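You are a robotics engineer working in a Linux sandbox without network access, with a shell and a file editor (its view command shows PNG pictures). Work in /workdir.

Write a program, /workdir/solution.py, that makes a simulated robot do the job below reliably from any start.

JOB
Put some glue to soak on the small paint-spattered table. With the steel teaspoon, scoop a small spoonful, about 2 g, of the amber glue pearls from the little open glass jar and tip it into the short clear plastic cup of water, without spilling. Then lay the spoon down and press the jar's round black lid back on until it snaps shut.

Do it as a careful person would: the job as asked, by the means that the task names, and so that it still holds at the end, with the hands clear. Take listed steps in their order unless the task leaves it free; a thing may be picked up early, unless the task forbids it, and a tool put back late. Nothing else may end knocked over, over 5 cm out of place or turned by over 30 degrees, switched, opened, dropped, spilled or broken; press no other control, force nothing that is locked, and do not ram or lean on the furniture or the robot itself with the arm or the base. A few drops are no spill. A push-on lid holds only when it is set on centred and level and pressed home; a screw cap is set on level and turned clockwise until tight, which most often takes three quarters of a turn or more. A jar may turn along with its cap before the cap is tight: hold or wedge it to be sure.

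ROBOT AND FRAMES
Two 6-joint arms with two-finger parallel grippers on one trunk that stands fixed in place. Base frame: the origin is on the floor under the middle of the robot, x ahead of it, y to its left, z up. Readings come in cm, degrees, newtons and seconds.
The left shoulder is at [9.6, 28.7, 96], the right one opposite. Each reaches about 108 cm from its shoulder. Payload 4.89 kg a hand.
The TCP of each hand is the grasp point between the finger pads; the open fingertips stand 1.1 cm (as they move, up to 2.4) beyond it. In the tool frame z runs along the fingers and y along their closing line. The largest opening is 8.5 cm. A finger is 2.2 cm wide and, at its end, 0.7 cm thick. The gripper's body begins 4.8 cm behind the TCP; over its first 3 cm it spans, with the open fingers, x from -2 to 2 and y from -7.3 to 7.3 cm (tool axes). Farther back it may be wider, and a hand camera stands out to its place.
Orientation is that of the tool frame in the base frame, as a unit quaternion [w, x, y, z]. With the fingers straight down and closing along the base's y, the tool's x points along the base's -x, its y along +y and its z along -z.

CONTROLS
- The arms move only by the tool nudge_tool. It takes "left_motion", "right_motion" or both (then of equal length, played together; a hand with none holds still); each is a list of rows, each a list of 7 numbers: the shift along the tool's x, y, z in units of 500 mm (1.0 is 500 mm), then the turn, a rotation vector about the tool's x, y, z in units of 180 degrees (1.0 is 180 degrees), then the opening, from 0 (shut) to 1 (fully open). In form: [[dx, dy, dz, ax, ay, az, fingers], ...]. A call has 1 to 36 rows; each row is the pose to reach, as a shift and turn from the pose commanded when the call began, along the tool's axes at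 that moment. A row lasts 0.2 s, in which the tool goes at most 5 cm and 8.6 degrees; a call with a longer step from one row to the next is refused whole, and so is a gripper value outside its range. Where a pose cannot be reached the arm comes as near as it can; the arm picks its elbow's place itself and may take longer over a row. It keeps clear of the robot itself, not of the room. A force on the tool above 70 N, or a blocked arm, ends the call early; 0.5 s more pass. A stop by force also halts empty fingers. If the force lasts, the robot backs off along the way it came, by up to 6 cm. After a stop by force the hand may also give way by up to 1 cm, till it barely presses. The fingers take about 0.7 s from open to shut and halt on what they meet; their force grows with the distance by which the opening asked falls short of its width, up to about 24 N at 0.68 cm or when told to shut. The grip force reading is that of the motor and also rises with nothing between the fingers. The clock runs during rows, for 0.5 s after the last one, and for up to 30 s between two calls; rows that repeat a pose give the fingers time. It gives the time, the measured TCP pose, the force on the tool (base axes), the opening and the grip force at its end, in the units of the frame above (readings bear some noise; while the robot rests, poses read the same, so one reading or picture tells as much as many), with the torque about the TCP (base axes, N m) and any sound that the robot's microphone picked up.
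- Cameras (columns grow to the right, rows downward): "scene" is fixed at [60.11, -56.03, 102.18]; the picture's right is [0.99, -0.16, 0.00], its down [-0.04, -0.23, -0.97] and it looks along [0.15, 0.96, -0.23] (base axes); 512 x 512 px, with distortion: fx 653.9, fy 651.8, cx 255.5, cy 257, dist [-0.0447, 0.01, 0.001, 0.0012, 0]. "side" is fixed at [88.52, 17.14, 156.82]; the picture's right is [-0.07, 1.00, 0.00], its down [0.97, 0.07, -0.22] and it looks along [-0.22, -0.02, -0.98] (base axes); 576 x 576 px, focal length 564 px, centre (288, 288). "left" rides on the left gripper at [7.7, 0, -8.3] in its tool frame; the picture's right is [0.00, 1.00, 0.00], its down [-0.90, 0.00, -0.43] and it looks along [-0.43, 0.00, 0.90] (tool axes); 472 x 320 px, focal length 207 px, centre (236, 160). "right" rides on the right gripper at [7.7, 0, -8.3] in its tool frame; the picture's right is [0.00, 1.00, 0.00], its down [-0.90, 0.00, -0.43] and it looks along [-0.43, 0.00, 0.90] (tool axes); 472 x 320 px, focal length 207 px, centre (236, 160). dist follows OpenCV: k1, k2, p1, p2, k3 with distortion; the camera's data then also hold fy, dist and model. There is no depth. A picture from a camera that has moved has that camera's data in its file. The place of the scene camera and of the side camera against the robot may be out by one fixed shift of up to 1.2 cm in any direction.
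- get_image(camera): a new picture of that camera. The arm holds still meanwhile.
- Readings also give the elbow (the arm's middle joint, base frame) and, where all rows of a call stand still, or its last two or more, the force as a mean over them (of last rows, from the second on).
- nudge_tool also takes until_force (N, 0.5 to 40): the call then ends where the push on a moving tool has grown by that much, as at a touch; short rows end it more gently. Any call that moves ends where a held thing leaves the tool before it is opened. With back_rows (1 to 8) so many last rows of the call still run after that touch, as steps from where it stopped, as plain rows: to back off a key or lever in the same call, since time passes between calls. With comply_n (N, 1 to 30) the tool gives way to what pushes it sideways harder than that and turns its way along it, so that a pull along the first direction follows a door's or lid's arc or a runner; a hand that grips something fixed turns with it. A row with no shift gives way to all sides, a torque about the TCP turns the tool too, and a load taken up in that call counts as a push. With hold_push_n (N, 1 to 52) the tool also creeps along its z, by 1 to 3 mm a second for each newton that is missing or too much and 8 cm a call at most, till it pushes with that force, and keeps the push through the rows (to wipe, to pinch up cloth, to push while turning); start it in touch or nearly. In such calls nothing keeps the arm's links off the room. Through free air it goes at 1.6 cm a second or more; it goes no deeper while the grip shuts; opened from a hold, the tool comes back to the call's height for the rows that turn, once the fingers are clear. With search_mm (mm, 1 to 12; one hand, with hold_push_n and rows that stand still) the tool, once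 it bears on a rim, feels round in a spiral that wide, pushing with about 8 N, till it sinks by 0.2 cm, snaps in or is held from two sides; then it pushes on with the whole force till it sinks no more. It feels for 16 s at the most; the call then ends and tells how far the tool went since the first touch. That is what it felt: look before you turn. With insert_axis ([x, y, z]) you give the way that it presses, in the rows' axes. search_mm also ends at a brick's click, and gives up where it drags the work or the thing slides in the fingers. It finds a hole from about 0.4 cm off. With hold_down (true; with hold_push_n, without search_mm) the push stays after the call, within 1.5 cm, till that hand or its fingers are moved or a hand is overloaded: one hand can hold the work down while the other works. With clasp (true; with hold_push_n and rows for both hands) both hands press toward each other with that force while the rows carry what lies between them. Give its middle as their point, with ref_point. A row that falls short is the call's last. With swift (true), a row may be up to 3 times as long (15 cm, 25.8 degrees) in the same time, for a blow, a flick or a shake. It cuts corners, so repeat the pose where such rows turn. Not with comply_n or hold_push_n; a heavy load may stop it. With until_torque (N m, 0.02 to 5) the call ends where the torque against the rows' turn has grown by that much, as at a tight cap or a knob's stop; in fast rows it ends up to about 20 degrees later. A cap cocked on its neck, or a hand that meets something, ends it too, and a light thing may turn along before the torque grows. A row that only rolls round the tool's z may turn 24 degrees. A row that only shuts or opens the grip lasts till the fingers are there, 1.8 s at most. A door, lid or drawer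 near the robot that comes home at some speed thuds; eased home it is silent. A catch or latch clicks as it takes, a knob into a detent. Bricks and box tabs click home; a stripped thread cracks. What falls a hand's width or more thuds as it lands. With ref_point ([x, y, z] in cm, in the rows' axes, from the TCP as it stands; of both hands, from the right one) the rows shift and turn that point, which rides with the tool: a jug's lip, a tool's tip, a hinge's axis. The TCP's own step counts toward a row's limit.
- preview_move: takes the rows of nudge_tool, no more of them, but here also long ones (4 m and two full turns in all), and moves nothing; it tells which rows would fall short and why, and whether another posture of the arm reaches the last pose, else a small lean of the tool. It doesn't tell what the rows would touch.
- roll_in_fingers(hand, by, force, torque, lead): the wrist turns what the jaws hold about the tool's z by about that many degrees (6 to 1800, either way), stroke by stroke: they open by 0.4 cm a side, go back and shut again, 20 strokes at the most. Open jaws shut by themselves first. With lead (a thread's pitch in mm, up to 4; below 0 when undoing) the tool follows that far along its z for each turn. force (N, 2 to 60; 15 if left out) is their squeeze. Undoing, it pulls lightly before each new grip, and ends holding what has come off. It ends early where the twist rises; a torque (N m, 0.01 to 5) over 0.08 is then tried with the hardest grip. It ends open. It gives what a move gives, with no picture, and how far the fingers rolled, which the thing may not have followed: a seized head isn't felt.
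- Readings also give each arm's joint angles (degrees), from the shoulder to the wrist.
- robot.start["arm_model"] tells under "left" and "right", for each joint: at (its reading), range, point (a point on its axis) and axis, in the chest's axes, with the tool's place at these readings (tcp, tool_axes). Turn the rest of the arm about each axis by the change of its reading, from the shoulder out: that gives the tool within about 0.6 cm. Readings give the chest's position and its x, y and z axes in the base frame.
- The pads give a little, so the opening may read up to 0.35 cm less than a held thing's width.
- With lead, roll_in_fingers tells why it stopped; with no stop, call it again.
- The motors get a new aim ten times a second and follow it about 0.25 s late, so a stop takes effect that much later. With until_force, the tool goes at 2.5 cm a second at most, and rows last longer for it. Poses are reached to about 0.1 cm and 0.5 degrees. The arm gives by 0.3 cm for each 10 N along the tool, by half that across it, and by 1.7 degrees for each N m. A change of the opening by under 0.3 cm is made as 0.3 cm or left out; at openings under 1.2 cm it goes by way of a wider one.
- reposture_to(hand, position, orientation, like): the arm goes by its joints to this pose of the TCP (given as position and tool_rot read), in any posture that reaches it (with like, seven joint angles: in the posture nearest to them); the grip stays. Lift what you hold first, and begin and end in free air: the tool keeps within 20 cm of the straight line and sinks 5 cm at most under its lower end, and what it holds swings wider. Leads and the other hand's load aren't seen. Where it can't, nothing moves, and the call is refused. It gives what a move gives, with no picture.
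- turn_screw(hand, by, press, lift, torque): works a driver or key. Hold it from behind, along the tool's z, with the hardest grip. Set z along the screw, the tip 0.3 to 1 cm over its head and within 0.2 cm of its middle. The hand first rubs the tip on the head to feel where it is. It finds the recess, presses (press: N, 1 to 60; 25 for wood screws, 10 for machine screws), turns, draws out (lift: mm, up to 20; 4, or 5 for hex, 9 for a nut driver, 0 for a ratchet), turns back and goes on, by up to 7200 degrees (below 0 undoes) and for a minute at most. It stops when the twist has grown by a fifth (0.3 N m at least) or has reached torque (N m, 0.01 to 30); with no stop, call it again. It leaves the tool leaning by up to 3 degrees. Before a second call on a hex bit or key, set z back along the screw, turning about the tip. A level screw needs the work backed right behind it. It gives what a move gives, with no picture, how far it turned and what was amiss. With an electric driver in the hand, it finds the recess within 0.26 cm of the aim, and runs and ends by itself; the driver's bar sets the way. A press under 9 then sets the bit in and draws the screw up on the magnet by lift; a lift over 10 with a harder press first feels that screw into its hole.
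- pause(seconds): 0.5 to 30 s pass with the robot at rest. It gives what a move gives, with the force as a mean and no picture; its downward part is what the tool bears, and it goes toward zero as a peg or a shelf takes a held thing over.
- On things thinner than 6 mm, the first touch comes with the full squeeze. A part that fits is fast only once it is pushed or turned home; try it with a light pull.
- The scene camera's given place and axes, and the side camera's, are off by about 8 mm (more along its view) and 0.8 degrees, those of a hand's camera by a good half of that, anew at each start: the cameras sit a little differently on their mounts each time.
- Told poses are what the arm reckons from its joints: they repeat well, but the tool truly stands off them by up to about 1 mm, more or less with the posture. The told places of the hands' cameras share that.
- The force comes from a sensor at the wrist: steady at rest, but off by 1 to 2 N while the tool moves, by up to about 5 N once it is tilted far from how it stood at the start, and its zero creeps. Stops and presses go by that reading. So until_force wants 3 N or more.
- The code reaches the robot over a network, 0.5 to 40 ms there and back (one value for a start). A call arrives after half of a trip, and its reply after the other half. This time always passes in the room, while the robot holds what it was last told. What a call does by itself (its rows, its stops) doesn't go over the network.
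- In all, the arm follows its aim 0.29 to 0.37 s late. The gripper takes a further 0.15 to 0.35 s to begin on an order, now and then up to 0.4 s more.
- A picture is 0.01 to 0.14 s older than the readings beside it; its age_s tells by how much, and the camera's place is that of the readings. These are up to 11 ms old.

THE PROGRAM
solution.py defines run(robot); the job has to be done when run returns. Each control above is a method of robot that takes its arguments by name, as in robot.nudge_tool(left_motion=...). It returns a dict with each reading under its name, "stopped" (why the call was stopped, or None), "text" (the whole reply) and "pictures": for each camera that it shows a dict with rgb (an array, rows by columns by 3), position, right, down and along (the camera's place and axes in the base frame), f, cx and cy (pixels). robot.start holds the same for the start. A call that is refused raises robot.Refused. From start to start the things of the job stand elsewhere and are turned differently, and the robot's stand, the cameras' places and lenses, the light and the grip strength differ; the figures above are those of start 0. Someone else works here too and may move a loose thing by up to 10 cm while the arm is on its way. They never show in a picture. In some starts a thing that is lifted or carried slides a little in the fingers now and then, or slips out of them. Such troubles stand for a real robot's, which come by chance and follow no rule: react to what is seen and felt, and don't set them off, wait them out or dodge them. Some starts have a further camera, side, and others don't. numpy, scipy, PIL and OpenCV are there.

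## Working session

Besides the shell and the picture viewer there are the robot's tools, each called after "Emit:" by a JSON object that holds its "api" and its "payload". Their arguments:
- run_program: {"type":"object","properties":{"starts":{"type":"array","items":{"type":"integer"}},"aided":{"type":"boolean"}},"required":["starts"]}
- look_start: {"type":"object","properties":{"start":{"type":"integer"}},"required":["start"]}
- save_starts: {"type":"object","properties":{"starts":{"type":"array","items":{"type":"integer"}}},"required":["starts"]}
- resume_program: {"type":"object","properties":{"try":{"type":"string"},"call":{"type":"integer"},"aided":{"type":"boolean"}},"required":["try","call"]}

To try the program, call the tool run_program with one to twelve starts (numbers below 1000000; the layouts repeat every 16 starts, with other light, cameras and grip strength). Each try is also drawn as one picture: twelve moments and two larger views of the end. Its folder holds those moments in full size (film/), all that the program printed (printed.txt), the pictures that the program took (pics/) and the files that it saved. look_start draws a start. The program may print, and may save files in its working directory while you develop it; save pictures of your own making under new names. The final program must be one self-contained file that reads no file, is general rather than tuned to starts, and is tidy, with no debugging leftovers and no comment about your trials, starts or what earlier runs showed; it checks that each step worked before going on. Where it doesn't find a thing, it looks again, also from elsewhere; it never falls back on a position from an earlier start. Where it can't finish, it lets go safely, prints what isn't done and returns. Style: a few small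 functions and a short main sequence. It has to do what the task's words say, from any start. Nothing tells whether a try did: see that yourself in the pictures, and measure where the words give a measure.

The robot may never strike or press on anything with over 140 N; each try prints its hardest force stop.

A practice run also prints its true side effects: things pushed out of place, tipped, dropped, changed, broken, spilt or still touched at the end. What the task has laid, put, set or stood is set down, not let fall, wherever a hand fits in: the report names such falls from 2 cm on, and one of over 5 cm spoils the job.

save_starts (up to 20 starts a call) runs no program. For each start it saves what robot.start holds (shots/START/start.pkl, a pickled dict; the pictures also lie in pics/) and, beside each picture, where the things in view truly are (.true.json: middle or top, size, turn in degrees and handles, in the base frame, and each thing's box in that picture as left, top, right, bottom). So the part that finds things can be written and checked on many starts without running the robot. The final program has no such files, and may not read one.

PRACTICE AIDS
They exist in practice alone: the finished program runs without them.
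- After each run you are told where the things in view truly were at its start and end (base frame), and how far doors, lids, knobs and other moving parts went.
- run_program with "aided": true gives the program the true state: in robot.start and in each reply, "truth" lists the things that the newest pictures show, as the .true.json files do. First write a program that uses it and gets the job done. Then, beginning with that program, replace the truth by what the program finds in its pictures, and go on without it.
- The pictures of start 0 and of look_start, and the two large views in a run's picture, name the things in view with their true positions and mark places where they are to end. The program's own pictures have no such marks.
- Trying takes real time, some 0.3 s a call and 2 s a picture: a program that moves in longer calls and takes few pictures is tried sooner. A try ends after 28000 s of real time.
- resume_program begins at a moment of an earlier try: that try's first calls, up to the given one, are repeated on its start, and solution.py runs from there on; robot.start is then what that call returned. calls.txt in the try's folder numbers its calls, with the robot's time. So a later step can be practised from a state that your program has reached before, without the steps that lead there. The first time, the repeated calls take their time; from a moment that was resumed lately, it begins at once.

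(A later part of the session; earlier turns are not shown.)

```bash
cd /workdir && wc dev/sol.py && cat dev/sol.py
```

```text
  623  3434 29730 dev/sol.py
"""Spoon about 2 g of glue pearls into the cup of water, lay the spoon down and snap the lid onto the jar.

The left arm does the work and finds everything with its own camera. Lengths are in cm, angles in degrees.
"""
import itertools
import pickle  #DBG

import cv2
import numpy as np
from scipy.optimize import least_squares
from scipy.spatial.transform import Rotation

UP = np.array([0.0, 0.0, 1.0])
PARK = np.array([48.0, -15.0, 108.0])   # the idle right hand waits here
HOME = np.array([70.0, 27.0, 82.0])     # free air in front of the left shoulder, for large turns
TABLE_GUESS = 66.0                      # only seeds the measurement of the table's height
WORKSPACE = np.array([82.0, 28.0]), 24  # middle and half width of the area searched

# Hand poses to look round from: x, y, z, heading, pitch.
LOOKOUTS = [(72, 27, 92, 180, 0), (80, 34, 89, 250, 0), (88, 38, 90, 270, 0), (82, 40, 90, 180, 15), (84, 28, 89, 180, 0),
            (86, 28, 90, 95, 0), (78, 20, 88, 110, 0), (70, 22, 88, 180, 20), (76, 26, 86, 180, -15)]
SECOND_LOOKOUTS = [(68, 36, 90, 180, 0), (74, 42, 90, 260, 0), (86, 42, 91, 230, 10), (88, 30, 90, 180, 10),
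                   (86, 16, 90, 130, 10), (74, 12, 90, 100, 0), (66, 16, 90, 180, 0)]

# The spoon's frame: x toward the bowl, z up, origin on the surface that it lies on, under its middle.
SPOON_TIP = np.array([7.0, 0.0, 1.07])
SPOON_GRIP = np.array([-2.2, 0.0, 2.5])
# Paths of the spoon's tip: distance beyond the vessel's middle, height over the table, pitch.
DIP = [(-0.3, 7.0, 60), (-0.3, 1.3, 60)]
SWEEP = [(1.0, 1.1, 50), (2.4, 1.3, 38), (2.4, 3.0, 27), (2.2, 4.5, 17), (1.5, 6.0, 10)]
POUR = [(0.5, 9.5, 20), (0.5, 8.3, 35), (0.5, 7.5, 50), (0.5, 7.3, 65), (0.5, 7.3, 80)]


class Unfinished(Exception):
    """A step of the job cannot be completed."""


class Slipped(Exception):
    """The held thing has left the fingers."""


# ---------------------------------------------------------------- seeing

def blur(image, sigma):
    return cv2.GaussianBlur(image, (0, 0), sigma)


def slopes(image, sigma):
    """Gradient of log brightness per channel, as complex numbers (down + i * right)."""
    level = blur(np.log(image + 20), sigma)
    return np.gradient(level, axis=0) + 1j * np.gradient(level, axis=1)


def sample(image, pixels):
    pixels = pixels.astype(np.float32)
    return np.concatenate([cv2.remap(image, pixels[i:i + 30000], None, cv2.INTER_LINEAR)
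                           for i in range(0, len(pixels), 30000)])


class Camera:
    """The hand camera when it took a picture; `fix` is the shift and turn of its mount."""

    def __init__(self, picture, fix):
        axes = np.array([picture['right'], picture['down'], picture['along']]).T
        self.origin = picture['position'] + axes @ fix[:3]
        self.axes = axes @ Rotation.from_rotvec(fix[3:6]).as_matrix()
        self.focal = picture['f']
        self.middle = np.array([picture['cx'], picture['cy']]) - 0.5

    def project(self, points):
        q = (points - self.origin) @ self.axes
        return q[..., :2] / np.maximum(q[..., 2:], 0.1) * self.focal + self.middle

    def on_plane(self, pixels, z):
        rays = np.c_[(pixels - self.middle) / self.focal, np.ones(len(pixels))] @ self.axes.T
        return self.origin + rays * ((z - self.origin[2]) / rays[:, 2:])


class View(Camera):
    """A picture, less the rows that the fingers reach into, with the directions of its edges."""

    def __init__(self, picture, fix):
        super().__init__(picture, fix)
        self.rgb = picture['rgb'].astype(np.float32)
        self.clear = np.zeros(self.rgb.shape[:2], np.float32)
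        self.clear[2:185, 2:-2] = 1
        s = slopes(self.rgb, 0.7)
        edges = (s ** 2).mean(axis=2) / (blur((np.abs(s) ** 2).mean(axis=2), 1.5) + 0.04 ** 2) * self.clear
        self.edges = np.dstack([edges.real, edges.imag, self.clear]).astype(np.float32)


def calibrate(pictures):
    """The camera's fix and the table's height at which the table's pattern agrees in all pictures."""
    sift = cv2.SIFT_create(1000, contrastThreshold=0.02, enable_precise_upscale=True)
    marks = [sift.detectAndCompute(cv2.cvtColor(p['rgb'], cv2.COLOR_RGB2GRAY), None) for p in pictures]
    pairs = []
    for i, j in itertools.combinations(range(len(pictures)), 2):
        matches = cv2.BFMatcher().knnMatch(marks[i][1], marks[j][1], k=2)
        spots = [marks[i][0][a.queryIdx].pt + marks[j][0][a.trainIdx].pt for a, b in matches if a.distance < 0.75 * b.distance]
        pairs.append((i, j, np.reshape(spots, (-1, 4))))

    def misfit(x):
        cameras = [Camera(p, x) for p in pictures]
        return np.concatenate([cameras[i].on_plane(spots[:, :2], x[6]) - cameras[j].on_plane(spots[:, 2:], x[6])
                               for i, j, spots in pairs])[:, :2]

    x = np.r_[np.zeros(6), TABLE_GUESS]
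    for scale in (0.5, 0.1, 0.04):
        near = np.linalg.norm(misfit(x), axis=1) < 8 * scale
        if near.sum() < 200:
            raise Unfinished('the table top was not found')
        x = least_squares(lambda x: misfit(x)[near].ravel(), x, loss='cauchy', f_scale=scale, x_scale='jac').x
    return x[:6], x[6]


def top_map(views, feature, centre, half, cell, z):
    """A feature of the views as seen from above on the plane at height z, averaged; and each cell's x, y."""
    steps = np.arange(-half, half, cell)
    x, y = np.meshgrid(centre[0] + steps, centre[1] + steps, indexing='ij')
    total = count = 0
    for view in views:
        pixels = view.project(np.dstack([x, y, np.full_like(x, z)]))
        seen = sample(view.clear, pixels)
        total, count = total + feature(sample(view.rgb, pixels), cell) * seen, count + seen
    return (total / np.maximum(count, min(len(views), 3))).astype(np.float32), np.dstack([x, y])


def white_line(image, cell):
    level = np.log(image.min(axis=2) + 20)
    window = np.ones((2 * round(0.45 / cell) + 1,) * 2)
    return np.minimum(cv2.morphologyEx(level, cv2.MORPH_TOPHAT, window), 0.6) * (level > 4.6)


def amber(image, cell):
    r, g, b = blur(image, 0.08 / cell).transpose(2, 0, 1)
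    return np.clip(((g - b) / (g + b + 10) - 0.25) * 5, 0, 1) * (r > g) * (r < 1.9 * g)


def plain_dark(image, cell):
    busy = blur(np.abs(slopes(image, 0.06 / cell)).mean(axis=2), 0.1 / cell) / cell
    tint = np.ptp(image, axis=2) / (image.mean(axis=2) + 20)
    return np.exp(-(busy / 0.5) ** 2 - (tint / 0.25) ** 2 - (image.mean(axis=2) / 90) ** 4)


def detail(image, cell):
    level = blur(np.log(image + 20), 0.1 / cell)
    return (level - blur(level, 1 / cell)).transpose(2, 0, 1)


def edge_match(views, outlines):
    """How well edges in the views run along each of the outlines (outlines x points x 3)."""
    total = count = 0
    for view in views:
        pixels = view.project(outlines)
        du, dv = np.moveaxis(np.gradient(pixels, axis=1), 2, 0)
        real, imag, seen = np.moveaxis(sample(view.edges, pixels), 2, 0)
        total += ((real * (du * du - dv * dv) - imag * 2 * du * dv) / (du * du + dv * dv + 1e-9)).mean(axis=1)
        count += seen.mean(axis=1)
    return np.maximum(total, 0) / np.maximum(count, 0.7 * min(len(views), 3))


def climb(score, tries, spread):
    """The best parameters and their score, by a narrowing random search about the best tries."""
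    rng = np.random.default_rng(0)
    for scale in (1, 1, 0.5, 0.25, 0.1):
        best = tries[np.argsort(-score(tries))[:30]]
        tries = np.vstack([best, *(best + rng.normal(size=(30, *best.shape)) * spread * scale)])
    scores = score(tries)
    return tries[scores.argmax()], scores.max()


def circles(centres, radius, z):
    ring = radius * np.exp(1j * np.linspace(0, 2 * np.pi, 90))
    return np.dstack([centres[:, :1] + ring.real, centres[:, 1:] + ring.imag, np.full((len(centres), 90), z)])


# Round things: what marks them, its height, rings (from, to, weight) to weigh it by, sharp rims (radius, height).
ROUND = {'cup': (white_line, 7.85, [(3.5, 3.9, 1), (3.0, 3.35, -0.5), (4.05, 4.4, -0.5)], [(3.5, 7.85), (3.88, 7.85)]),
         'jar': (amber, 2.3, [(1.0, 2.95, 0.7), (3.05, 4.0, -0.7)], [(3.38, 5.0), (3.3, 4.9), (3.22, 4.8)]),
         'lid': (plain_dark, 1.1, [(1.5, 3.4, 1), (3.5, 4.6, -2)], [(3.57, 1.05)])}


def find_round(views, name, table, centre, reach):
    """The x, y of the cup, jar or lid within reach of centre, or None."""
    feature, height, rings, rims = ROUND[name]
    cell = 0.15 if reach > 8 else 0.08
    field, places = top_map(views, feature, centre, reach + 5, cell, table + height)
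    n = int(5 / cell)
    radius = np.hypot(*np.mgrid[-n:n + 1, -n:n + 1]) * cell
    bands = [(np.clip(np.minimum(radius - a, b - radius) / cell + 0.5, 0, 1), weight) for a, b, weight in rings]
    score = cv2.filter2D(field, -1, sum(band * weight / band.sum() for band, weight in bands))[n:-n, n:-n]
    rough = places[n:-n, n:-n][np.unravel_index(score.argmax(), score.shape)]
    print(' ', name, np.round(rough, 2), 'score %.2f' % score.max())  #DBG
    if score.max() < 0.17:
        return None

    def fit(tries):
        match = np.mean([edge_match(views, circles(tries, r, table + z)) for r, z in rims], axis=0)
        return match * np.exp(-((tries - rough) ** 2).sum(axis=1) / 2)

    return climb(fit, rough[None], 0.2)[0]


def spoon_outline():
    """One side of the handle and the rim of the bowl, in the spoon's frame."""
    u, t = np.linspace(-6.9, 2.5, 25), np.linspace(2.85, -2.85, 40)
    side = np.c_[u, np.interp(u, [-4, -1, 2.5], [0.38, 0.26, 0.2]), np.interp(u, [-7, -4, -1, 1, 2.5], [0.2, 0.37, 1.07, 1.4, 1.4])]
    return side, np.c_[4.8 + 2.22 * np.cos(t), 1.4 * np.sin(t), np.full(40, SPOON_TIP[2])]


def spoon_match(views, place):
    """How well the spoon's outline shows when `place` maps its points to each try."""
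    side, rim = spoon_outline()
    handle = (edge_match(views, place(side)) + edge_match(views, place(side * [1, -1, 1]))) / 2
    return np.sqrt(handle * edge_match(views, place(rim)))


def lying(poses, z):
    """Maps points of the spoon to where they are if it lies at these poses (x, y, heading)."""
    def place(points):
        flat = (points[:, 0] + 1j * points[:, 1]) * np.exp(1j * np.radians(poses[:, 2:])) + poses[:, :1] + 1j * poses[:, 1:2]
        return np.dstack([flat.real, flat.imag, np.broadcast_to(points[:, 2] + z, flat.shape)])
    return place


def find_spoon(views, table, centre, reach):
    """The spoon's x, y and heading, or None. Being a mirror, it looks different from each place; paint does not."""
    cell, z = 0.15, table + 0.3
    mean, places = top_map(views, detail, centre, reach + 9, cell, z)
    square, _ = top_map(views, lambda image, cell: detail(image, cell) ** 2, centre, reach + 9, cell, z)
    shine = blur(np.log(np.maximum(square - mean ** 2, 0).mean(axis=0) + 0.04 ** 2) / 2, 1)
    u, t = np.linspace(-6.6, 1.8, 8), np.exp(1j * np.linspace(-2.4, 2.4, 8))
    probes = np.r_[u, u + 1.3j * (-1) ** np.arange(8), 4.8 + 1.4 * t.real + 0.7j * t.imag, 4.8 + 3.2 * t.real + 2.4j * t.imag]

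    def contrast(poses):
        cells = (lying(poses, z)(np.c_[probes.real, probes.imag, np.zeros(32)])[..., :2] - places[0, 0]) / cell
        handle, beside, bowl, around = sample(shine, cells[..., ::-1]).reshape(-1, 4, 8).mean(axis=2).T
        return np.sqrt(np.maximum(handle - beside, 0) * np.maximum(bowl - around, 0))

    steps = np.arange(-reach, reach, 0.5)
    tries = np.stack(np.meshgrid(centre[0] + steps, centre[1] + steps, np.arange(0, 360, 6)), axis=-1).reshape(-1, 3)
    tries = tries[np.argsort(-np.concatenate([contrast(part) for part in np.array_split(tries, 30)]))[:4000]]
    pose, score = climb(lambda poses: np.sqrt(contrast(poses) * spoon_match(views, lying(poses, z))), tries, [0.3, 0.3, 2])
    print('  spoon', np.round(pose, 2), 'score %.2f' % score)  #DBG
    return pose if score > 0.5 else None


# ---------------------------------------------------------------- moving

def turned(heading, pitch=0.0):
    return Rotation.from_euler('ZY', [heading, pitch], degrees=True)


def downward(heading, pitch=0.0):
    """The fingers down and the camera toward the heading; pitch lowers the camera's side."""
    return turned(heading, pitch) * Rotation.from_euler('x', 180, degrees=True)


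class Arm:
    """One arm with its camera. A pose is a position and a rotation of the TCP."""

    def __init__(self, robot, side):
        self.robot, self.side = robot, side
        self.opening, self.holding, self.fix = 1.0, False, np.zeros(6)
        self.read(robot.start)
        self.shots = []  #DBG

    def read(self, reply):
        self.position = np.array(reply[self.side + '_position'], float)
        self.rotation = Rotation.from_quat(np.roll(reply[self.side + '_tool_rot'], -1))
        self.width, self.text = reply[self.side + '_width'], reply['text']

    def rows(self, poses):
        back = self.rotation.inv()
        rows = [np.r_[back.apply(p - self.position) / 50, (back * r).as_rotvec() / np.pi, self.opening].tolist() for p, r in poses]
        return {self.side + '_motion': rows}

    def send(self, poses, **options):
        reply = self.robot.nudge_tool(**self.rows(poses), **options)
        self.read(reply)
        if reply['stopped'] and not options: print('  STOP', reply['stopped'], self.position)  #DBG
        if self.holding and self.width < 0.2:
            self.holding = False
            raise Slipped
        return reply['stopped']

    def path(self, stations, step, turn):
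        poses = [(self.position, self.rotation)]
        for position, rotation in stations:
            p, r = poses[-1]
            twist = (r.inv() * rotation).as_rotvec()
            n = int(max(np.linalg.norm(position - p) / step, np.degrees(np.linalg.norm(twist)) / turn)) + 1
            poses += [(p + (position - p) * k / n, r * Rotation.from_rotvec(twist * k / n)) for k in range(1, n + 1)]
        return poses[1:] + poses[-1:]

    def go(self, *stations, step=3.5, turn=7.0):
        """Move through free air in straight lines."""
        poses, size = self.path(stations, step, turn), min(36, int(170 / turn))
        for i in range(0, len(poses), size):
            stopped = self.send(poses[i:i + size])
            if stopped and 'left the tool' in stopped:
                if self.holding:
                    self.holding = False
                    raise Slipped
                return self.go(stations[-1], step=step, turn=turn)
            if stopped:
                raise Unfinished('the arm was stopped: ' + stopped)

    def feel(self, position, force=4.0, step=0.3):
        """Move straight toward the position; True if something was touched on the way."""
        step = max(step, np.linalg.norm(position - self.position) / 33)
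        return bool(self.send(self.path([(position, self.rotation)], step, 5), until_force=force))

    def rise(self, height, **speed):
        self.go((self.position + height * UP, self.rotation), **speed)

    def fingers(self, opening):
        self.opening, self.holding = opening, False
        self.send([(self.position, self.rotation)] * 5)

    def press(self, force, **options):
        self.send([(self.position, self.rotation)] * 10, hold_push_n=force, **options)

    def reaches(self, *poses):
        return 'fall short' not in self.robot.preview_move(**self.rows(poses))['text']

    def picture(self, tag=''):
        picture = self.robot.get_image(camera=self.side)['pictures'][self.side]
        self.shots.append((tag, picture, self.position, self.rotation, self.width))  #DBG
        return picture

    def look(self, *stations, tag='', **speed):
        if stations:
            self.go(*stations, **speed)
        return View(self.picture(tag), self.fix)


def headings(centre, others, footprint, gap):
    """Headings of the hand over centre, best first: its footprint keeps the gap to the others, its camera faces the robot."""
    def cost(heading):
        points = complex(*centre) + footprint * np.exp(1j * np.radians(heading))
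        return abs(heading - 180) / 60 - min([gap] + [np.abs(points - complex(*other)).min() for other in others])
    return sorted(range(100, 261, 5), key=cost)


# ---------------------------------------------------------------- the job

class Job:
    def __init__(self, robot):
        self.arm = Arm(robot, 'left')
        self.table = None
        self.at = {}          # where the things were last seen
        self.grip = None      # the TCP's pose in the frame of the held spoon
        self.bed = None       # the place of the spoon's frame where it lay, and its heading

    def above(self, xy, height):
        return np.array([xy[0], xy[1], self.table + height])

    def go_home(self):
        self.arm.rise(max(HOME[2] - 5 - self.arm.position[2], 0))
        self.arm.go((HOME, self.arm.rotation), (HOME, downward(180)))

    def survey(self, *names):
        """Look over the table, from a second set of places too if need be, and note where the named things are."""
        pictures = []
        for lookouts in (LOOKOUTS, SECOND_LOOKOUTS):
            for *position, heading, pitch in lookouts:
                self.arm.go((np.array(position, float), downward(heading, pitch)))
                pictures.append(self.arm.picture('survey'))
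            if self.table is None:
                self.arm.fix, self.table = calibrate(pictures)
                print('fix', np.round(self.arm.fix[:3], 2), np.round(np.degrees(self.arm.fix[3:]), 2), round(self.table, 2))  #DBG
            views = [View(picture, self.arm.fix) for picture in pictures[-len(lookouts):]]
            for name in names:
                self.at[name] = (find_spoon(views, self.table, *WORKSPACE) if name == 'spoon' else
                                 find_round(views, name, self.table, *WORKSPACE))
            names = [name for name in names if self.at[name] is None]
            if not names:
                return
        raise Unfinished('not found: ' + ', '.join(names))

    def locate(self, name, stations, **speed):
        """Look at a round thing from the stations(xy), following it until it is seen where it is expected."""
        for _ in range(5):
            views = [self.arm.look(pose, tag=name, **speed) for pose in stations(self.at[name])]
            found = find_round(views, name, self.table, self.at[name], 3)
            if found is None:
                found = find_round(views, name, self.table, self.at[name], 12)
            if found is None:
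                self.survey(name)
                continue
            moved, self.at[name] = np.linalg.norm(found - self.at[name]), found
            print('locate', name, np.round(found, 2), 'moved %.2f' % moved)  #DBG
            if moved < 1:
                return found
        raise Unfinished('the %s does not stay in view' % name)

    # ---- spoon

    def spoon_poses(self, pose):
        """Two looking poses over a spoon and the pose to grip it in. The wrist leans away from the back of the table."""
        x, y, heading = pose
        grip = self.above((x, y), 0.3) + turned(heading).apply(SPOON_GRIP)
        upright = downward(heading, -2 - 7 * np.cos(np.radians(heading)))
        leaning = Rotation.from_euler('y', -20, degrees=True) * downward(heading)
        return [(grip + leaning.apply([0, 0, -back]), leaning) for back in (10, 4.5)] + [(grip, upright)]

    def reachable_spoon_pose(self, pose):
        """The pose with the nearest heading that the wrist can turn to from HOME."""
        for offset in (0, -3, 3, -6, 6, -9, 9):
            heading = (pose[2] + offset) % 360
            turn = [(HOME, downward(h)) for h in np.linspace(180, heading, 4)]
            if self.arm.reaches(*turn, *self.spoon_poses((*pose[:2], heading + (heading - 180) / 90))):
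                return np.r_[pose[:2], heading]
        raise Unfinished('the spoon is out of reach')

    def try_spoon(self):
        """One go at gripping the spoon where it was last seen."""
        arm, pose = self.arm, self.at['spoon']
        self.go_home()
        heading = self.reachable_spoon_pose(pose)[2]
        offset = heading - pose[2]
        arm.opening = 0.35
        arm.go((HOME, downward(heading)))
        for stage in (0, 1):
            view = arm.look(self.spoon_poses(pose + [0, 0, offset])[stage], tag='spoon')
            pose, score = climb(lambda poses: spoon_match([view], lying(poses, self.table + 0.3)), pose[None], [0.3, 0.3, 1.5])
            print('spoon look', np.round(pose, 2), 'score %.2f' % score, 'offset %.0f' % ((offset + 180) % 360 - 180))  #DBG
            if score < 0.5:
                arm.go(self.spoon_poses(pose + [0, 0, offset])[0])
                return False
        self.at['spoon'] = pose + [0, 0, offset]
        grip, upright = self.spoon_poses(self.at['spoon'])[2]
        arm.go((grip + 1.2 * UP, upright), step=1.5, turn=4)
        touched = arm.feel(grip - 1.2 * UP)
        print('touch', touched, np.round(arm.position - grip, 2))  #DBG
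        if touched and arm.position[2] < grip[2] + 0.4:
            arm.rise(0.15)
            arm.fingers(0)
            print('width', arm.width)  #DBG
            if 0.4 < arm.width < 1.2:
                arm.holding = True
                frame = turned(self.at['spoon'][2])
                self.grip = SPOON_GRIP, frame.inv() * arm.rotation
                self.bed = arm.position - frame.apply(SPOON_GRIP), self.at['spoon'][2]
                self.leave_spoon_place()
                return self.see_held_spoon() is not None
            arm.fingers(0.35)
        self.leave_spoon_place()
        return False

    def leave_spoon_place(self):
        self.arm.rise(1.5, step=0.5)
        self.arm.go(*self.spoon_poses(self.at['spoon'])[1::-1], step=1.5, turn=4)
        self.go_home()

    def take_spoon(self):
        for attempt in range(4):
            if attempt:
                self.go_home()
                self.survey('spoon')
            try:
                if self.try_spoon():
                    return
            except Slipped:
                pass
        raise Unfinished('the spoon could not be picked up')

    def see_held_spoon(self):
        """Measure anew how the spoon sits in the fingers; returns how far from the tip pearls fill its bowl."""
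        arm, (grip, tool) = self.arm, self.grip
        view = arm.look(tag='held')

        def held(tries):
            twists = (arm.rotation * tool.inv() * Rotation.from_euler('YZ', tries[:, 1:], degrees=True)).as_matrix()
            return lambda points: arm.position + (points - grip - tries[:, None, :1] * [1, 0, 0]) @ twists.transpose(0, 2, 1)

        def fit(tries):
            side, rim = spoon_outline()
            parts = [rim[:20], rim[20:], side[17:], side[17:] * [1, -1, 1]]
            match = np.average([edge_match([view], held(tries)(part)) for part in parts], axis=0, weights=[2, 2, 1, 1])
            return match * np.exp(-((tries / [4, 40, 12]) ** 2).sum(axis=1))

        unmoved = np.zeros((1, 3))
        slip, score = climb(fit, unmoved, [0.3, 3, 1])
        old = fit(unmoved)[0]  #DBG
        if score > max(0.6, 1.1 * fit(unmoved)[0]):
            self.grip = grip + [slip[0], 0, 0], Rotation.from_euler('YZ', slip[1:], degrees=True).inv() * tool
        else:
            slip = unmoved[0]
        along, across = np.meshgrid(np.arange(0.2, 3.4, 0.05), np.linspace(-0.6, 0.6, 25))
        points = held(slip[None])(SPOON_TIP + np.c_[-along.ravel(), across.ravel(), np.zeros(along.size)])
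        pearls = amber(sample(view.rgb, view.project(points).reshape(*along.shape, 2)), 0.05)
        fill = 3.2 * np.minimum(2 * blur(pearls, 2), 1).mean()
        print('held', np.round(slip, 2), 'score %.2f old %.2f fill %.2f' % (score, old, fill), 'width', arm.width)  #DBG
        u, v = np.meshgrid(np.arange(-2.2, 2.2, 0.05), np.arange(-1.4, 1.4, 0.05))  #DBG
        points = held(slip[None])(np.c_[u.ravel() + 4.8, v.ravel(), np.full(u.size, SPOON_TIP[2])])  #DBG
        self.bowls = getattr(self, 'bowls', []) + [sample(view.rgb, view.project(points).reshape(*u.shape, 2))]  #DBG
        return fill

    def tip_poses(self, xy, heading, path):
        """TCP poses that lead the tip of the held spoon along a path over the vessel at xy."""
        grip, tool = self.grip
        return [(self.above(xy, height) + turned(heading).apply([ahead, 0, 0]) + turned(heading, pitch).apply(grip - SPOON_TIP),
                 turned(heading, pitch) * tool) for ahead, height, pitch in path]

    def tip_heading(self, name, others, path):
        for heading in headings(self.at[name], [self.at[other] for other in others], np.arange(-13, 17), 9):
            if self.arm.reaches(*self.tip_poses(self.at[name], heading, path)):
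                return heading
        raise Unfinished('the %s is out of reach' % name)

    def scoop(self):
        arm = self.arm
        for _ in range(5):
            sides = lambda xy: [(self.above(xy + [4, side], 15), downward(180)) for side in (7, -7)]
            jar = self.locate('jar', sides)
            self.locate('cup', lambda xy: [(arm.position, arm.rotation)])
            heading = self.tip_heading('jar', ['cup'], DIP + SWEEP)
            print('scoop heading', heading)  #DBG
            self.see_held_spoon()
            over, start, bottom = self.tip_poses(jar, heading, [(0, 11, 30)] + DIP)
            arm.go(over, start)
            if arm.feel(bottom[0], step=0.5):
                print('dip touched', np.round(arm.position - bottom[0], 2))  #DBG
            arm.go(*self.tip_poses(jar, heading, SWEEP), step=0.5, turn=2.5)
            cover = self.see_held_spoon()
            return

    def pour(self):
        arm = self.arm
        arm.rise(5, step=1)
        heading = self.tip_heading('cup', [], POUR)
        cup = self.locate('cup', lambda xy: self.tip_poses(xy, heading, [(3, 12, 10)]), step=1.2, turn=3)
        self.see_held_spoon()
        arm.go(*self.tip_poses(cup, heading, POUR), step=0.7, turn=3)
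        arm.go(*self.tip_poses(cup, heading, [(0.5, 10, 60), (1, 12, 35), (3, 12, 10)]))
        self.see_held_spoon()

    def lay_spoon(self):
        arm, (origin, heading) = self.arm, self.bed
        self.go_home()
        arm.go((HOME, downward(heading)), *self.spoon_poses(self.at['spoon'])[:2])
        grip, tool = self.grip
        rest = origin + turned(heading).apply(grip)
        arm.go((rest + 1.2 * UP, turned(heading) * tool), step=1.5, turn=4)
        touched = arm.feel(rest - 0.8 * UP, force=3)
        print('lay', touched, np.round(arm.position - rest, 2))  #DBG
        arm.fingers(0.35)
        self.leave_spoon_place()

    # ---- lid

    def lid_heading(self, name, others, height):
        for heading in headings(self.at[name], [self.at[other] for other in others], 1j * np.arange(-7.5, 8), 6.5):
            if self.arm.reaches(*[(self.above(self.at[name], h), downward(heading)) for h in (12, height)]):
                return heading
        raise Unfinished('the %s is out of reach' % name)

    def take_lid(self):
        arm = self.arm
        arm.opening = 1.0
        heading = self.lid_heading('lid', ['jar', 'cup'], 1)
        back = turned(heading).apply([1, 0, 0])[:2]
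        lid = self.locate('lid', lambda xy: [(self.above(xy - 2 * back, 11), downward(heading))])
        arm.go((self.above(lid, 10), downward(heading)), (self.above(lid, 3), downward(heading)))
        touched = arm.feel(self.above(lid, 0.3))
        print('lid touch', touched, np.round(arm.position - self.above(lid, 0), 2), 'heading', heading)  #DBG
        arm.rise(0.6)
        arm.fingers(0.75)
        print('width', arm.width)  #DBG
        arm.holding = True
        self.lid_offset = arm.rotation.inv().apply(self.above(lid, 0) - arm.position)
        arm.rise(10, step=1.5)

    def set_lid(self):
        arm = self.arm
        heading = self.lid_heading('jar', ['cup'], 5)
        rotation, back = downward(heading), turned(heading).apply([1, 0, 0])[:2]
        jar = self.locate('jar', lambda xy: [(self.above(xy - 7 * back, 11.5), rotation)])
        offset = rotation.apply([self.lid_offset[0], 0, 0])
        arm.go((self.above(jar, 11) - offset, rotation), (self.above(jar, 7.8) - offset, rotation), step=1.5)
        touched = arm.feel(self.above(jar, 5) - offset, force=3, step=0.2)
        gap = arm.position[2] + self.lid_offset[2] * -1 - self.table
        print('set', touched, np.round(arm.position - self.above(jar, 0), 2), 'gap %.2f' % gap, 'heading', heading)  #DBG
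        if gap > 4.7:
            arm.press(9, search_mm=5)
            print('search', arm.text[:300], np.round(arm.position - self.above(jar, 0), 2))  #DBG
        self.at['jar'] = (arm.position + offset)[:2]
        arm.fingers(1.0)
        arm.rise(4)

    def press_lid(self):
        arm = self.arm
        arm.fingers(0)
        arm.go((self.above(self.at['jar'], 9), arm.rotation))
        touched = arm.feel(self.above(self.at['jar'], 6.5))
        print('top', touched, np.round(arm.position[2] - self.table, 2))  #DBG
        for force in (20, 35, 50):
            arm.press(force)
            print('press', force, np.round(arm.position[2] - self.table, 2), 'snap' in arm.text)  #DBG
            if 'snap' in arm.text:
                break
        arm.rise(6)


def run(robot):
    Arm(robot, 'right').go((PARK, downward(180)))
    job = Job(robot)
    try:
        job.survey('spoon', 'jar', 'cup', 'lid')
        job.take_spoon()
        job.scoop()
        job.pour()
        job.lay_spoon()
        job.take_lid()
        job.set_lid()
        job.press_lid()
        job.go_home()
    except Unfinished as problem:
        print('Not done:', problem)
    finally:  #DBG
        pickle.dump((job.arm.shots, job.arm.fix, job.table, getattr(job, 'bowls', [])), open('shots.pkl', 'wb'))  #DBG
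```

```bash
cd /workdir && ls -la . dev runs | head -120
```

```text
.:
total 19860
drwxr-xr-x  7 agent agent    4096 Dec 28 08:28 .
drwxr-xr-x 22 root  root     4096 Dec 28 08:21 ..
drwxr-xr-x  2 agent agent    4096 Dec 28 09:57 dev
-rw-r--r--  1 agent agent 3548127 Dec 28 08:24 m_scene0.png
-rw-r--r--  1 agent agent 3432415 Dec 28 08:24 m_scene1.png
-rw-r--r--  1 agent agent 3770593 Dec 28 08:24 m_side0.png
-rw-r--r--  1 agent agent 3659738 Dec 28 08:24 m_side1.png
-rw-r--r--  1 agent agent     465 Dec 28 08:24 mont.py
-rw-r--r--  1 agent agent     642 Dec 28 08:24 ov.py
drwxr-xr-x  2 agent agent    4096 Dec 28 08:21 pics
drwxr-xr-x 33 agent agent    4096 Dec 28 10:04 runs
drwxr-xr-x 18 agent agent    4096 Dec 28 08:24 shots
-rw-r--r--  1 agent agent   30851 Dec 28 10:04 solution.py
drwxr-xr-x  3 agent agent    4096 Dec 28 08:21 start0
-rw-r--r--  1 agent agent 2042011 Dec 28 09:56 v.png
-rw-r--r--  1 agent agent 3803489 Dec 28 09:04 v2.png

dev:
total 100040
drwxr-xr-x 2 agent agent      4096 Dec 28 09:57 .
drwxr-xr-x 7 agent agent      4096 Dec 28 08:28 ..
-rw-r--r-- 1 agent agent 102261576 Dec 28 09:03 D.pkl
-rw-r--r-- 1 agent agent      1961 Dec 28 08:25 base.py
-rw-r--r-- 1 agent agent      1280 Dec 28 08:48 bed.py
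-rw-r--r-- 1 agent agent      1994 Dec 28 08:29 cal0.py
-rw-r--r-- 1 agent agent       588 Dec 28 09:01 calall.py
-rw-r--r-- 1 agent agent       618 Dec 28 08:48 count.py
-rw-r--r-- 1 agent agent       723 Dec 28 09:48 count2.py
-rw-r--r-- 1 agent agent       234 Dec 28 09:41 e1.py
-rw-r--r-- 1 agent agent      1303 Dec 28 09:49 e2.py
-rw-r--r-- 1 agent agent      1121 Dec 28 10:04 e3.py
-rw-r--r-- 1 agent agent      2285 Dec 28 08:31 exp1.py
-rw-r--r-- 1 agent agent       923 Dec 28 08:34 exp2.py
-rw-r--r-- 1 agent agent      1685 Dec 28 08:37 exp3.py
-rw-r--r-- 1 agent agent      1053 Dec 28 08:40 exp4.py
-rw-r--r-- 1 agent agent      1950 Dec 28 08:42 exp5.py
-rw-r--r-- 1 agent agent      1246 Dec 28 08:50 exp6.py
-rw-r--r-- 1 agent agent      1137 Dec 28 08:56 exp7.py
-rw-r--r-- 1 agent agent       623 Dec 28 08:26 grid.py
-rw-r--r-- 1 agent agent      1593 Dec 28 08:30 meas.py
-rw-r--r-- 1 agent agent       272 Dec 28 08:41 meas2.py
-rw-r--r-- 1 agent agent      8750 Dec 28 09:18 per.py
-rw-r--r-- 1 agent agent       548 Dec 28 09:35 shots.py
-rw-r--r-- 1 agent agent      1040 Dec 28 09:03 show.py
-rw-r--r-- 1 agent agent     29730 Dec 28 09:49 sol.py
-rw-r--r-- 1 agent agent       868 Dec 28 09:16 t1.py
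-rw-r--r-- 1 agent agent       683 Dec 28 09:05 t2.py
-rw-r--r-- 1 agent agent       889 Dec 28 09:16 t3.py
-rw-r--r-- 1 agent agent       742 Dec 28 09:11 t4.py
-rw-r--r-- 1 agent agent      1269 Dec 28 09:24 t5.py
-rw-r--r-- 1 agent agent       455 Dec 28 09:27 t6.py
-rw-r--r-- 1 agent agent       407 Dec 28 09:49 t7.py
-rw-r--r-- 1 agent agent       184 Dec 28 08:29 x0.npy

runs:
total 132
drwxr-xr-x 33 agent agent 4096 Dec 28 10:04 .
drwxr-xr-x  7 agent agent 4096 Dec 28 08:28 ..
drwxr-xr-x  4 agent agent 4096 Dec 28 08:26 002_start0
drwxr-xr-x  4 agent agent 4096 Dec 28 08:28 003_start0
drwxr-xr-x  4 agent agent 4096 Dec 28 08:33 004_start0
drwxr-xr-x  4 agent agent 4096 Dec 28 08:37 005_start0
drwxr-xr-x  4 agent agent 4096 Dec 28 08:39 006_start0
drwxr-xr-x  4 agent agent 4096 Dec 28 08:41 007_start0
drwxr-xr-x  4 agent agent 4096 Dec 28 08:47 008_start0
drwxr-xr-x  4 agent agent 4096 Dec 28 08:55 009_start0
drwxr-xr-x  4 agent agent 4096 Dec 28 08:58 010_start17
drwxr-xr-x  4 agent agent 4096 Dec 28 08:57 010_start18
drwxr-xr-x  4 agent agent 4096 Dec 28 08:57 010_start19
drwxr-xr-x  4 agent agent 4096 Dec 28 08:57 010_start20
drwxr-xr-x  4 agent agent 4096 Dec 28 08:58 010_start21
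drwxr-xr-x  4 agent agent 4096 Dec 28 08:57 010_start22
drwxr-xr-x  4 agent agent 4096 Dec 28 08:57 010_start23
drwxr-xr-x  4 agent agent 4096 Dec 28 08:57 010_start27
drwxr-xr-x  4 agent agent 4096 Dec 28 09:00 011_start24
drwxr-xr-x  4 agent agent 4096 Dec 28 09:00 011_start25
drwxr-xr-x  4 agent agent 4096 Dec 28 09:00 011_start26
drwxr-xr-x  4 agent agent 4096 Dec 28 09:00 011_start28
drwxr-xr-x  4 agent agent 4096 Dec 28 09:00 011_start29
drwxr-xr-x  4 agent agent 4096 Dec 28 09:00 011_start30
drwxr-xr-x  4 agent agent 4096 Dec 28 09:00 011_start31
drwxr-xr-x  4 agent agent 4096 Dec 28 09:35 012_start32
drwxr-xr-x  4 agent agent 4096 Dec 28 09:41 013_start32
drwxr-xr-x  4 agent agent 4096 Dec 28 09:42 014_start32
drwxr-xr-x  4 agent agent 4096 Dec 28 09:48 015_start32
drwxr-xr-x  4 agent agent 4096 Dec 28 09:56 016_start32
drwxr-xr-x  3 agent agent 4096 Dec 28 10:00 017_start32
drwxr-xr-x  3 agent agent 4096 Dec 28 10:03 018_start32
drwxr-xr-x  3 agent agent 4096 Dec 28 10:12 019_start32
```

```bash
cd /workdir && cat dev/e2.py dev/e3.py dev/t7.py dev/shots.py dev/count2.py; ls runs/012_start32 runs/012_start32/film; cat runs/012_start32/printed.txt; cat runs/016_start32/printed.txt
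```

```text
def run(robot):
    job = Job(robot); arm = job.arm
    arm.fix = np.r_[.2, .12, -.6, np.radians([.12, 0, 0])]; job.table = 66.06
    arm.opening = 0; job.grip = SPOON_GRIP + [-.14, 0, 0], downward(0, -8.3 - 1.6)
    job.see_held_spoon()
    jar = np.array([77.65, 20.93]); P = lambda path, xy=jar: job.tip_poses(xy, 180, path)
    for theta, spot in zip((36, 36, 36, 36, 36, 36), ((83, 30.5), (83, 35), (83, 39.5), (90, 30.5), (90, 35), (90, 39.5))):
        arm.go(*P([(0, 11, 30), (-.3, 7, 60)]))
        arm.go(*P([(-.3, 1.3, 60)]), step=.5)
        arm.go(*P([(1.0, 1.1, 50), (2.3, 1.3, 38), (2.3, 2.8, 28), (1.9, 4.0, 26)]), step=.5, turn=2.5)
        arm.go(*P([(1.5, 4.0, theta)]), turn=1.5)
        arm.go(*P([(1.5, 5.5, 25), (2, 9, 12)]), step=1, turn=3)
        job.see_held_spoon()
        spot = np.array(spot)
        arm.go(*P([(2, 10, 15)], np.array([82, 32])), step=1.5)
        job.see_held_spoon()
        arm.go(*P([(2, 6, 25), (2, 1.2, 30)], spot), step=1.5)
        arm.go(*P([(2.3, 1.0, 42), (0, 0.9, 52), (-2, .9, 62), (-2.3, 1.2, 75)], spot), step=.4, turn=2.5)
        arm.go(*P([(0, 9, 50)], spot))
        arm.look((np.r_[spot + [4, 4], 74], downward(180, 10)), tag='count')
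    pickle.dump((job.arm.shots, job.arm.fix, job.table, job.bowls[2::2]), open('shots.pkl', 'wb'))

def run(robot):
    np.set_printoptions(suppress=True)
    job = Job(robot); arm = job.arm; job.table = 66.06; arm.opening = .75
    base = arm.position.copy() + [-.1, .08, 0]; R = downward(140)
    for k, (dx, dy, mm) in enumerate([(.15,-.1,3),(-.15,.1,3),(0,.2,3),(-.1,-.2,3),(.15,-.1,2),(0,.2,2),(.15,-.1,5),(-.15,.1,5),(.3,.1,4),(0,0,3)]):
        p = base + [dx, dy, 0]
        arm.go((np.r_[p[:2], 73.4], R))
        t = arm.feel(np.r_[p[:2], 71.4], force=3, step=.2); z = arm.position[2]
        t0 = robot.pause(seconds=.5)['time']
        for i in range(3):
            r = robot.nudge_tool(**arm.rows([(arm.position, arm.rotation)] * 5), hold_push_n=9, search_mm=mm); arm.read(r)
            print((dx, dy, mm), z, np.round(arm.position - [*base[:2], 0], 2), round(r['time'] - t0, 1), r['stopped'], [l for l in r['text'].split('\n') if not l.startswith(('left', 'right', 'time', 'chest'))])
            if arm.position[2] < 72.3: break
        base = arm.position.copy()
        arm.fingers(1); arm.go((np.r_[base[:2], 71.97], R)); arm.fingers(.75)
        arm.go((np.r_[arm.position[:2], 73.4], R), step=.15)
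import sys,pickle; sys.path.insert(0,'dev')
from sol import *
class A:
    width=0
    def look(s,tag): return s.v
for r in sys.argv[1:]:
    sh,fix,z,_=pickle.load(open(r+'/shots.pkl','rb'))
    j=Job.__new__(Job); j.arm=a=A(); j.grip=SPOON_GRIP,downward(0,-8.3)
    for s in sh:
        if s[4]<1.2:
            a.v=View(s[1],fix); a.position,a.rotation=s[2],s[3]; print(s[0],end=' '); j.see_held_spoon()
import sys,pickle,numpy as np,cv2
sh,fix,z,bowls=pickle.load(open(sys.argv[1]+'/shots.pkl','rb'))
tags=sys.argv[2].split(',') if len(sys.argv)>2 else None
ims=[]
for i,s in enumerate(sh):
    if (tags and s[0] not in tags) or (not tags and s[0]=='survey'): continue
    im=(255*(s[1]['rgb'][...,::-1]/255)**.75).astype(np.uint8).copy(); cv2.putText(im,'%d %s'%(i,s[0]),(4,310),0,.5,(0,255,255)); ims.append(im)
while len(ims)%4: ims.append(np.zeros_like(ims[0]))
cv2.imwrite('v.png',np.vstack([np.hstack(ims[i:i+4]) for i in range(0,len(ims),4)]))
import sys,pickle; sys.path.insert(0,'dev')
from sol import *
sh,fix,z,bowls=pickle.load(open(sys.argv[1]+'/shots.pkl','rb'))
spots=eval(sys.argv[2]); ims=[]
for s,c in zip([s for s in sh if s[0]=='count'],spots):
    v=View(s[1],fix); X,Y=np.meshgrid(np.arange(-4.5,4.5,.01),np.arange(-2.4,2.4,.01),indexing='ij')
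    uv=v.project(np.dstack([X+c[0],Y+c[1],np.full_like(X,66.5)])).astype(np.float32)
    ims.append(np.clip(255*(cv2.remap(s[1]['rgb'],uv,None,cv2.INTER_LANCZOS4)[...,::-1]/170)**.9,0,255).astype(np.uint8))
top=np.hstack(ims)
b=np.hstack([cv2.resize(np.clip(b[...,::-1]*1.5,0,255).astype(np.uint8),(480,305),interpolation=cv2.INTER_CUBIC) for b in bowls[-len(ims):]])
cv2.imwrite('v.png',np.vstack([top,b]))
runs/012_start32:
calls.txt
film
film.png
pics
printed.txt
shots.pkl
solution.py

runs/012_start32/film:
00_0s.png
01_12s.png
02_24s.png
03_39s.png
04_53s.png
05_65s.png
06_77s.png
07_95s.png
08_107s.png
09_126s.png
10_156s.png
11_173s.png
fix [ 0.2   0.12 -0.6 ] [ 0.12 -0.    0.  ] 66.06
  spoon [87.15 32.38 25.91] score 0.93
  jar [77.9  21.05] score 0.42
  cup [77.9 11. ] score 0.44
  lid [92.9  18.95] score 0.35
spoon look [87.01 32.27 25.74] score 0.95 offset 0
spoon look [87.01 32.26 26.13] score 0.79 offset 0
touch True [ 0.   -0.03 -0.03]
width 0.8
held [-0.17  1.44  0.51] score 1.41 cover 0.00 width 0.8
  jar [77.88 21.03] score 0.51
locate jar [77.65 20.93] moved 0.02
  cup [77.95 10.97] score 0.30
locate cup [77.96 10.96] moved 0.01
scoop heading 180
held [ 0.03  0.15 -0.2 ] score 1.20 cover 0.00 width 0.8
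held [-0.13 -4.49  2.44] score 0.51 cover 0.62 width 0.8
  cup [77.96 10.96] score 0.37
locate cup [77.96 10.95] moved 0.01
held [ 0.16  3.96 -2.41] score 1.07 cover 0.58 width 0.8
held [-0.04 -0.03 -0.13] score 1.27 cover 0.00 width 0.8
lay True [0.06 0.02 0.03]
  lid [92.95 18.96] score 0.39
locate lid [92.98 18.96] moved 0.09
lid touch True [-0.02 -0.02  1.01] heading 180
width 7.24
  jar [77.89 21.09] score 0.46
locate jar [77.67 20.95] moved 0.03
set True [ 0.07 -0.01  6.63] gap 5.01 heading 140
search time: 155.9
left_position: [77.78, 20.42, 71.97]
left_tool_rot: [0.006, 0.341, 0.94, 0.0]
left_contact_force: [3.2, 1.4, 7.1]
left_mean force: [-0.02, 0.33, 7.53]
left_wrist_torque: [0.04, 0.1, -0.01]
left_width: 7.24
left_grasp_force: 31.6
left_joint angles: [6.4, 52.8, 0.0, 78.0, 131.4, 89.8, -33. [ 0.11 -0.53  5.91]
top True 7.76
press 20 7.59 True
held [-0.01 -0.52  0.38] score 0.92 old 0.71 fill 0.00 width 0.8
held [0. 0. 0.] score 0.50 old 0.42 fill 2.00 width 0.8
held [ 0.01 -2.54  0.16] score 0.77 old 0.68 fill 2.03 width 0.8
held [0. 0. 0.] score 0.55 old 0.45 fill 2.14 width 0.8
held [0. 0. 0.] score 0.68 old 0.64 fill 2.15 width 0.8
held [ 0.03  2.17 -0.11] score 0.61 old 0.52 fill 1.39 width 0.8
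held [0. 0. 0.] score 0.73 old 0.69 fill 1.43 width 0.8
held [0. 0. 0.] score 0.59 old 0.54 fill 1.08 width 0.8
held [0. 0. 0.] score 0.73 old 0.72 fill 1.05 width 0.8
held [0. 0. 0.] score 0.59 old 0.43 fill 1.00 width 0.8
held [-0.21  5.73  0.69] score 0.73 old 0.60 fill 0.85 width 0.8
held [-0.43 -2.47  0.77] score 0.67 old 0.36 fill 0.54 width 0.8
held [ 0.32  3.4  -0.39] score 0.74 old 0.42 fill 0.08 width 0.8
```

View /workdir/start0/pics/000_side.png

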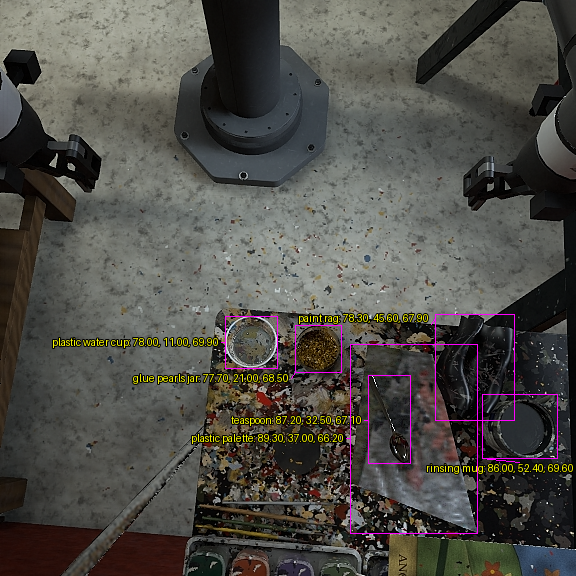

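```bash
cd /workdir && python3 dev/shots.py runs/012_start32 && cat runs/012_start32/calls.txt | cut -c1-200 | head -100
```

```text
1 2.3 s nudge_tool
2 4.2 s nudge_tool
3 4.2 s get_image
4 7.2 s nudge_tool
5 7.2 s get_image
6 8.7 s nudge_tool
7 8.7 s get_image
8 12.4 s nudge_tool
9 12.4 s get_image
10 14.1 s nudge_tool
11 14.1 s get_image
12 17.5 s nudge_tool
13 17.6 s get_image
14 19.2 s nudge_tool
15 19.2 s get_image
16 22.3 s nudge_tool
17 22.3 s get_image
18 24.2 s nudge_tool
19 24.2 s get_image
20 31.7 s nudge_tool
21 33.8 s nudge_tool
22 33.8 s preview_move
23 39.2 s nudge_tool
24 40.9 s nudge_tool
25 40.9 s get_image
26 42.2 s nudge_tool
27 42.2 s get_image
28 44.0 s nudge_tool
29 45.9 s nudge_tool
30 46.9 s nudge_tool
31 49.2 s nudge_tool
32 50.9 s nudge_tool
33 53.3 s nudge_tool
34 54.4 s nudge_tool
35 59.8 s nudge_tool
36 61.3 s nudge_tool
37 61.3 s get_image
38 63.0 s nudge_tool
39 63.0 s get_image
40 64.9 s nudge_tool
41 64.9 s get_image
42 66.2 s nudge_tool
43 66.2 s get_image
44 66.3 s preview_move
45 66.3 s get_image
46 68.8 s nudge_tool
47 72.1 s nudge_tool
48 77.4 s nudge_tool
49 77.4 s get_image
50 79.5 s nudge_tool
51 79.5 s preview_move
52 82.2 s nudge_tool
53 82.2 s get_image
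54 82.3 s get_image
55 88.0 s nudge_tool
56 91.1 s nudge_tool
57 91.1 s get_image
58 92.2 s nudge_tool
59 94.7 s nudge_tool
60 100.2 s nudge_tool
61 101.8 s nudge_tool
62 103.5 s nudge_tool
63 105.3 s nudge_tool
64 107.4 s nudge_tool
65 109.1 s nudge_tool
66 111.5 s nudge_tool
67 112.6 s nudge_tool
68 118.0 s nudge_tool
69 119.5 s nudge_tool
70 119.5 s preview_move
71 122.0 s nudge_tool
72 122.0 s get_image
73 123.7 s nudge_tool
74 126.3 s nudge_tool
75 127.3 s nudge_tool
76 129.6 s nudge_tool
77 131.9 s nudge_tool
78 131.9 s preview_move
79 133.9 s nudge_tool
80 133.9 s get_image
81 136.5 s nudge_tool
82 138.7 s nudge_tool
83 155.9 s nudge_tool
84 158.4 s nudge_tool
85 159.7 s nudge_tool
86 162.3 s nudge_tool
87 163.4 s nudge_tool
88 165.3 s nudge_tool
89 168.0 s nudge_tool
90 169.2 s nudge_tool
91 170.3 s nudge_tool
92 173.2 s nudge_tool
```

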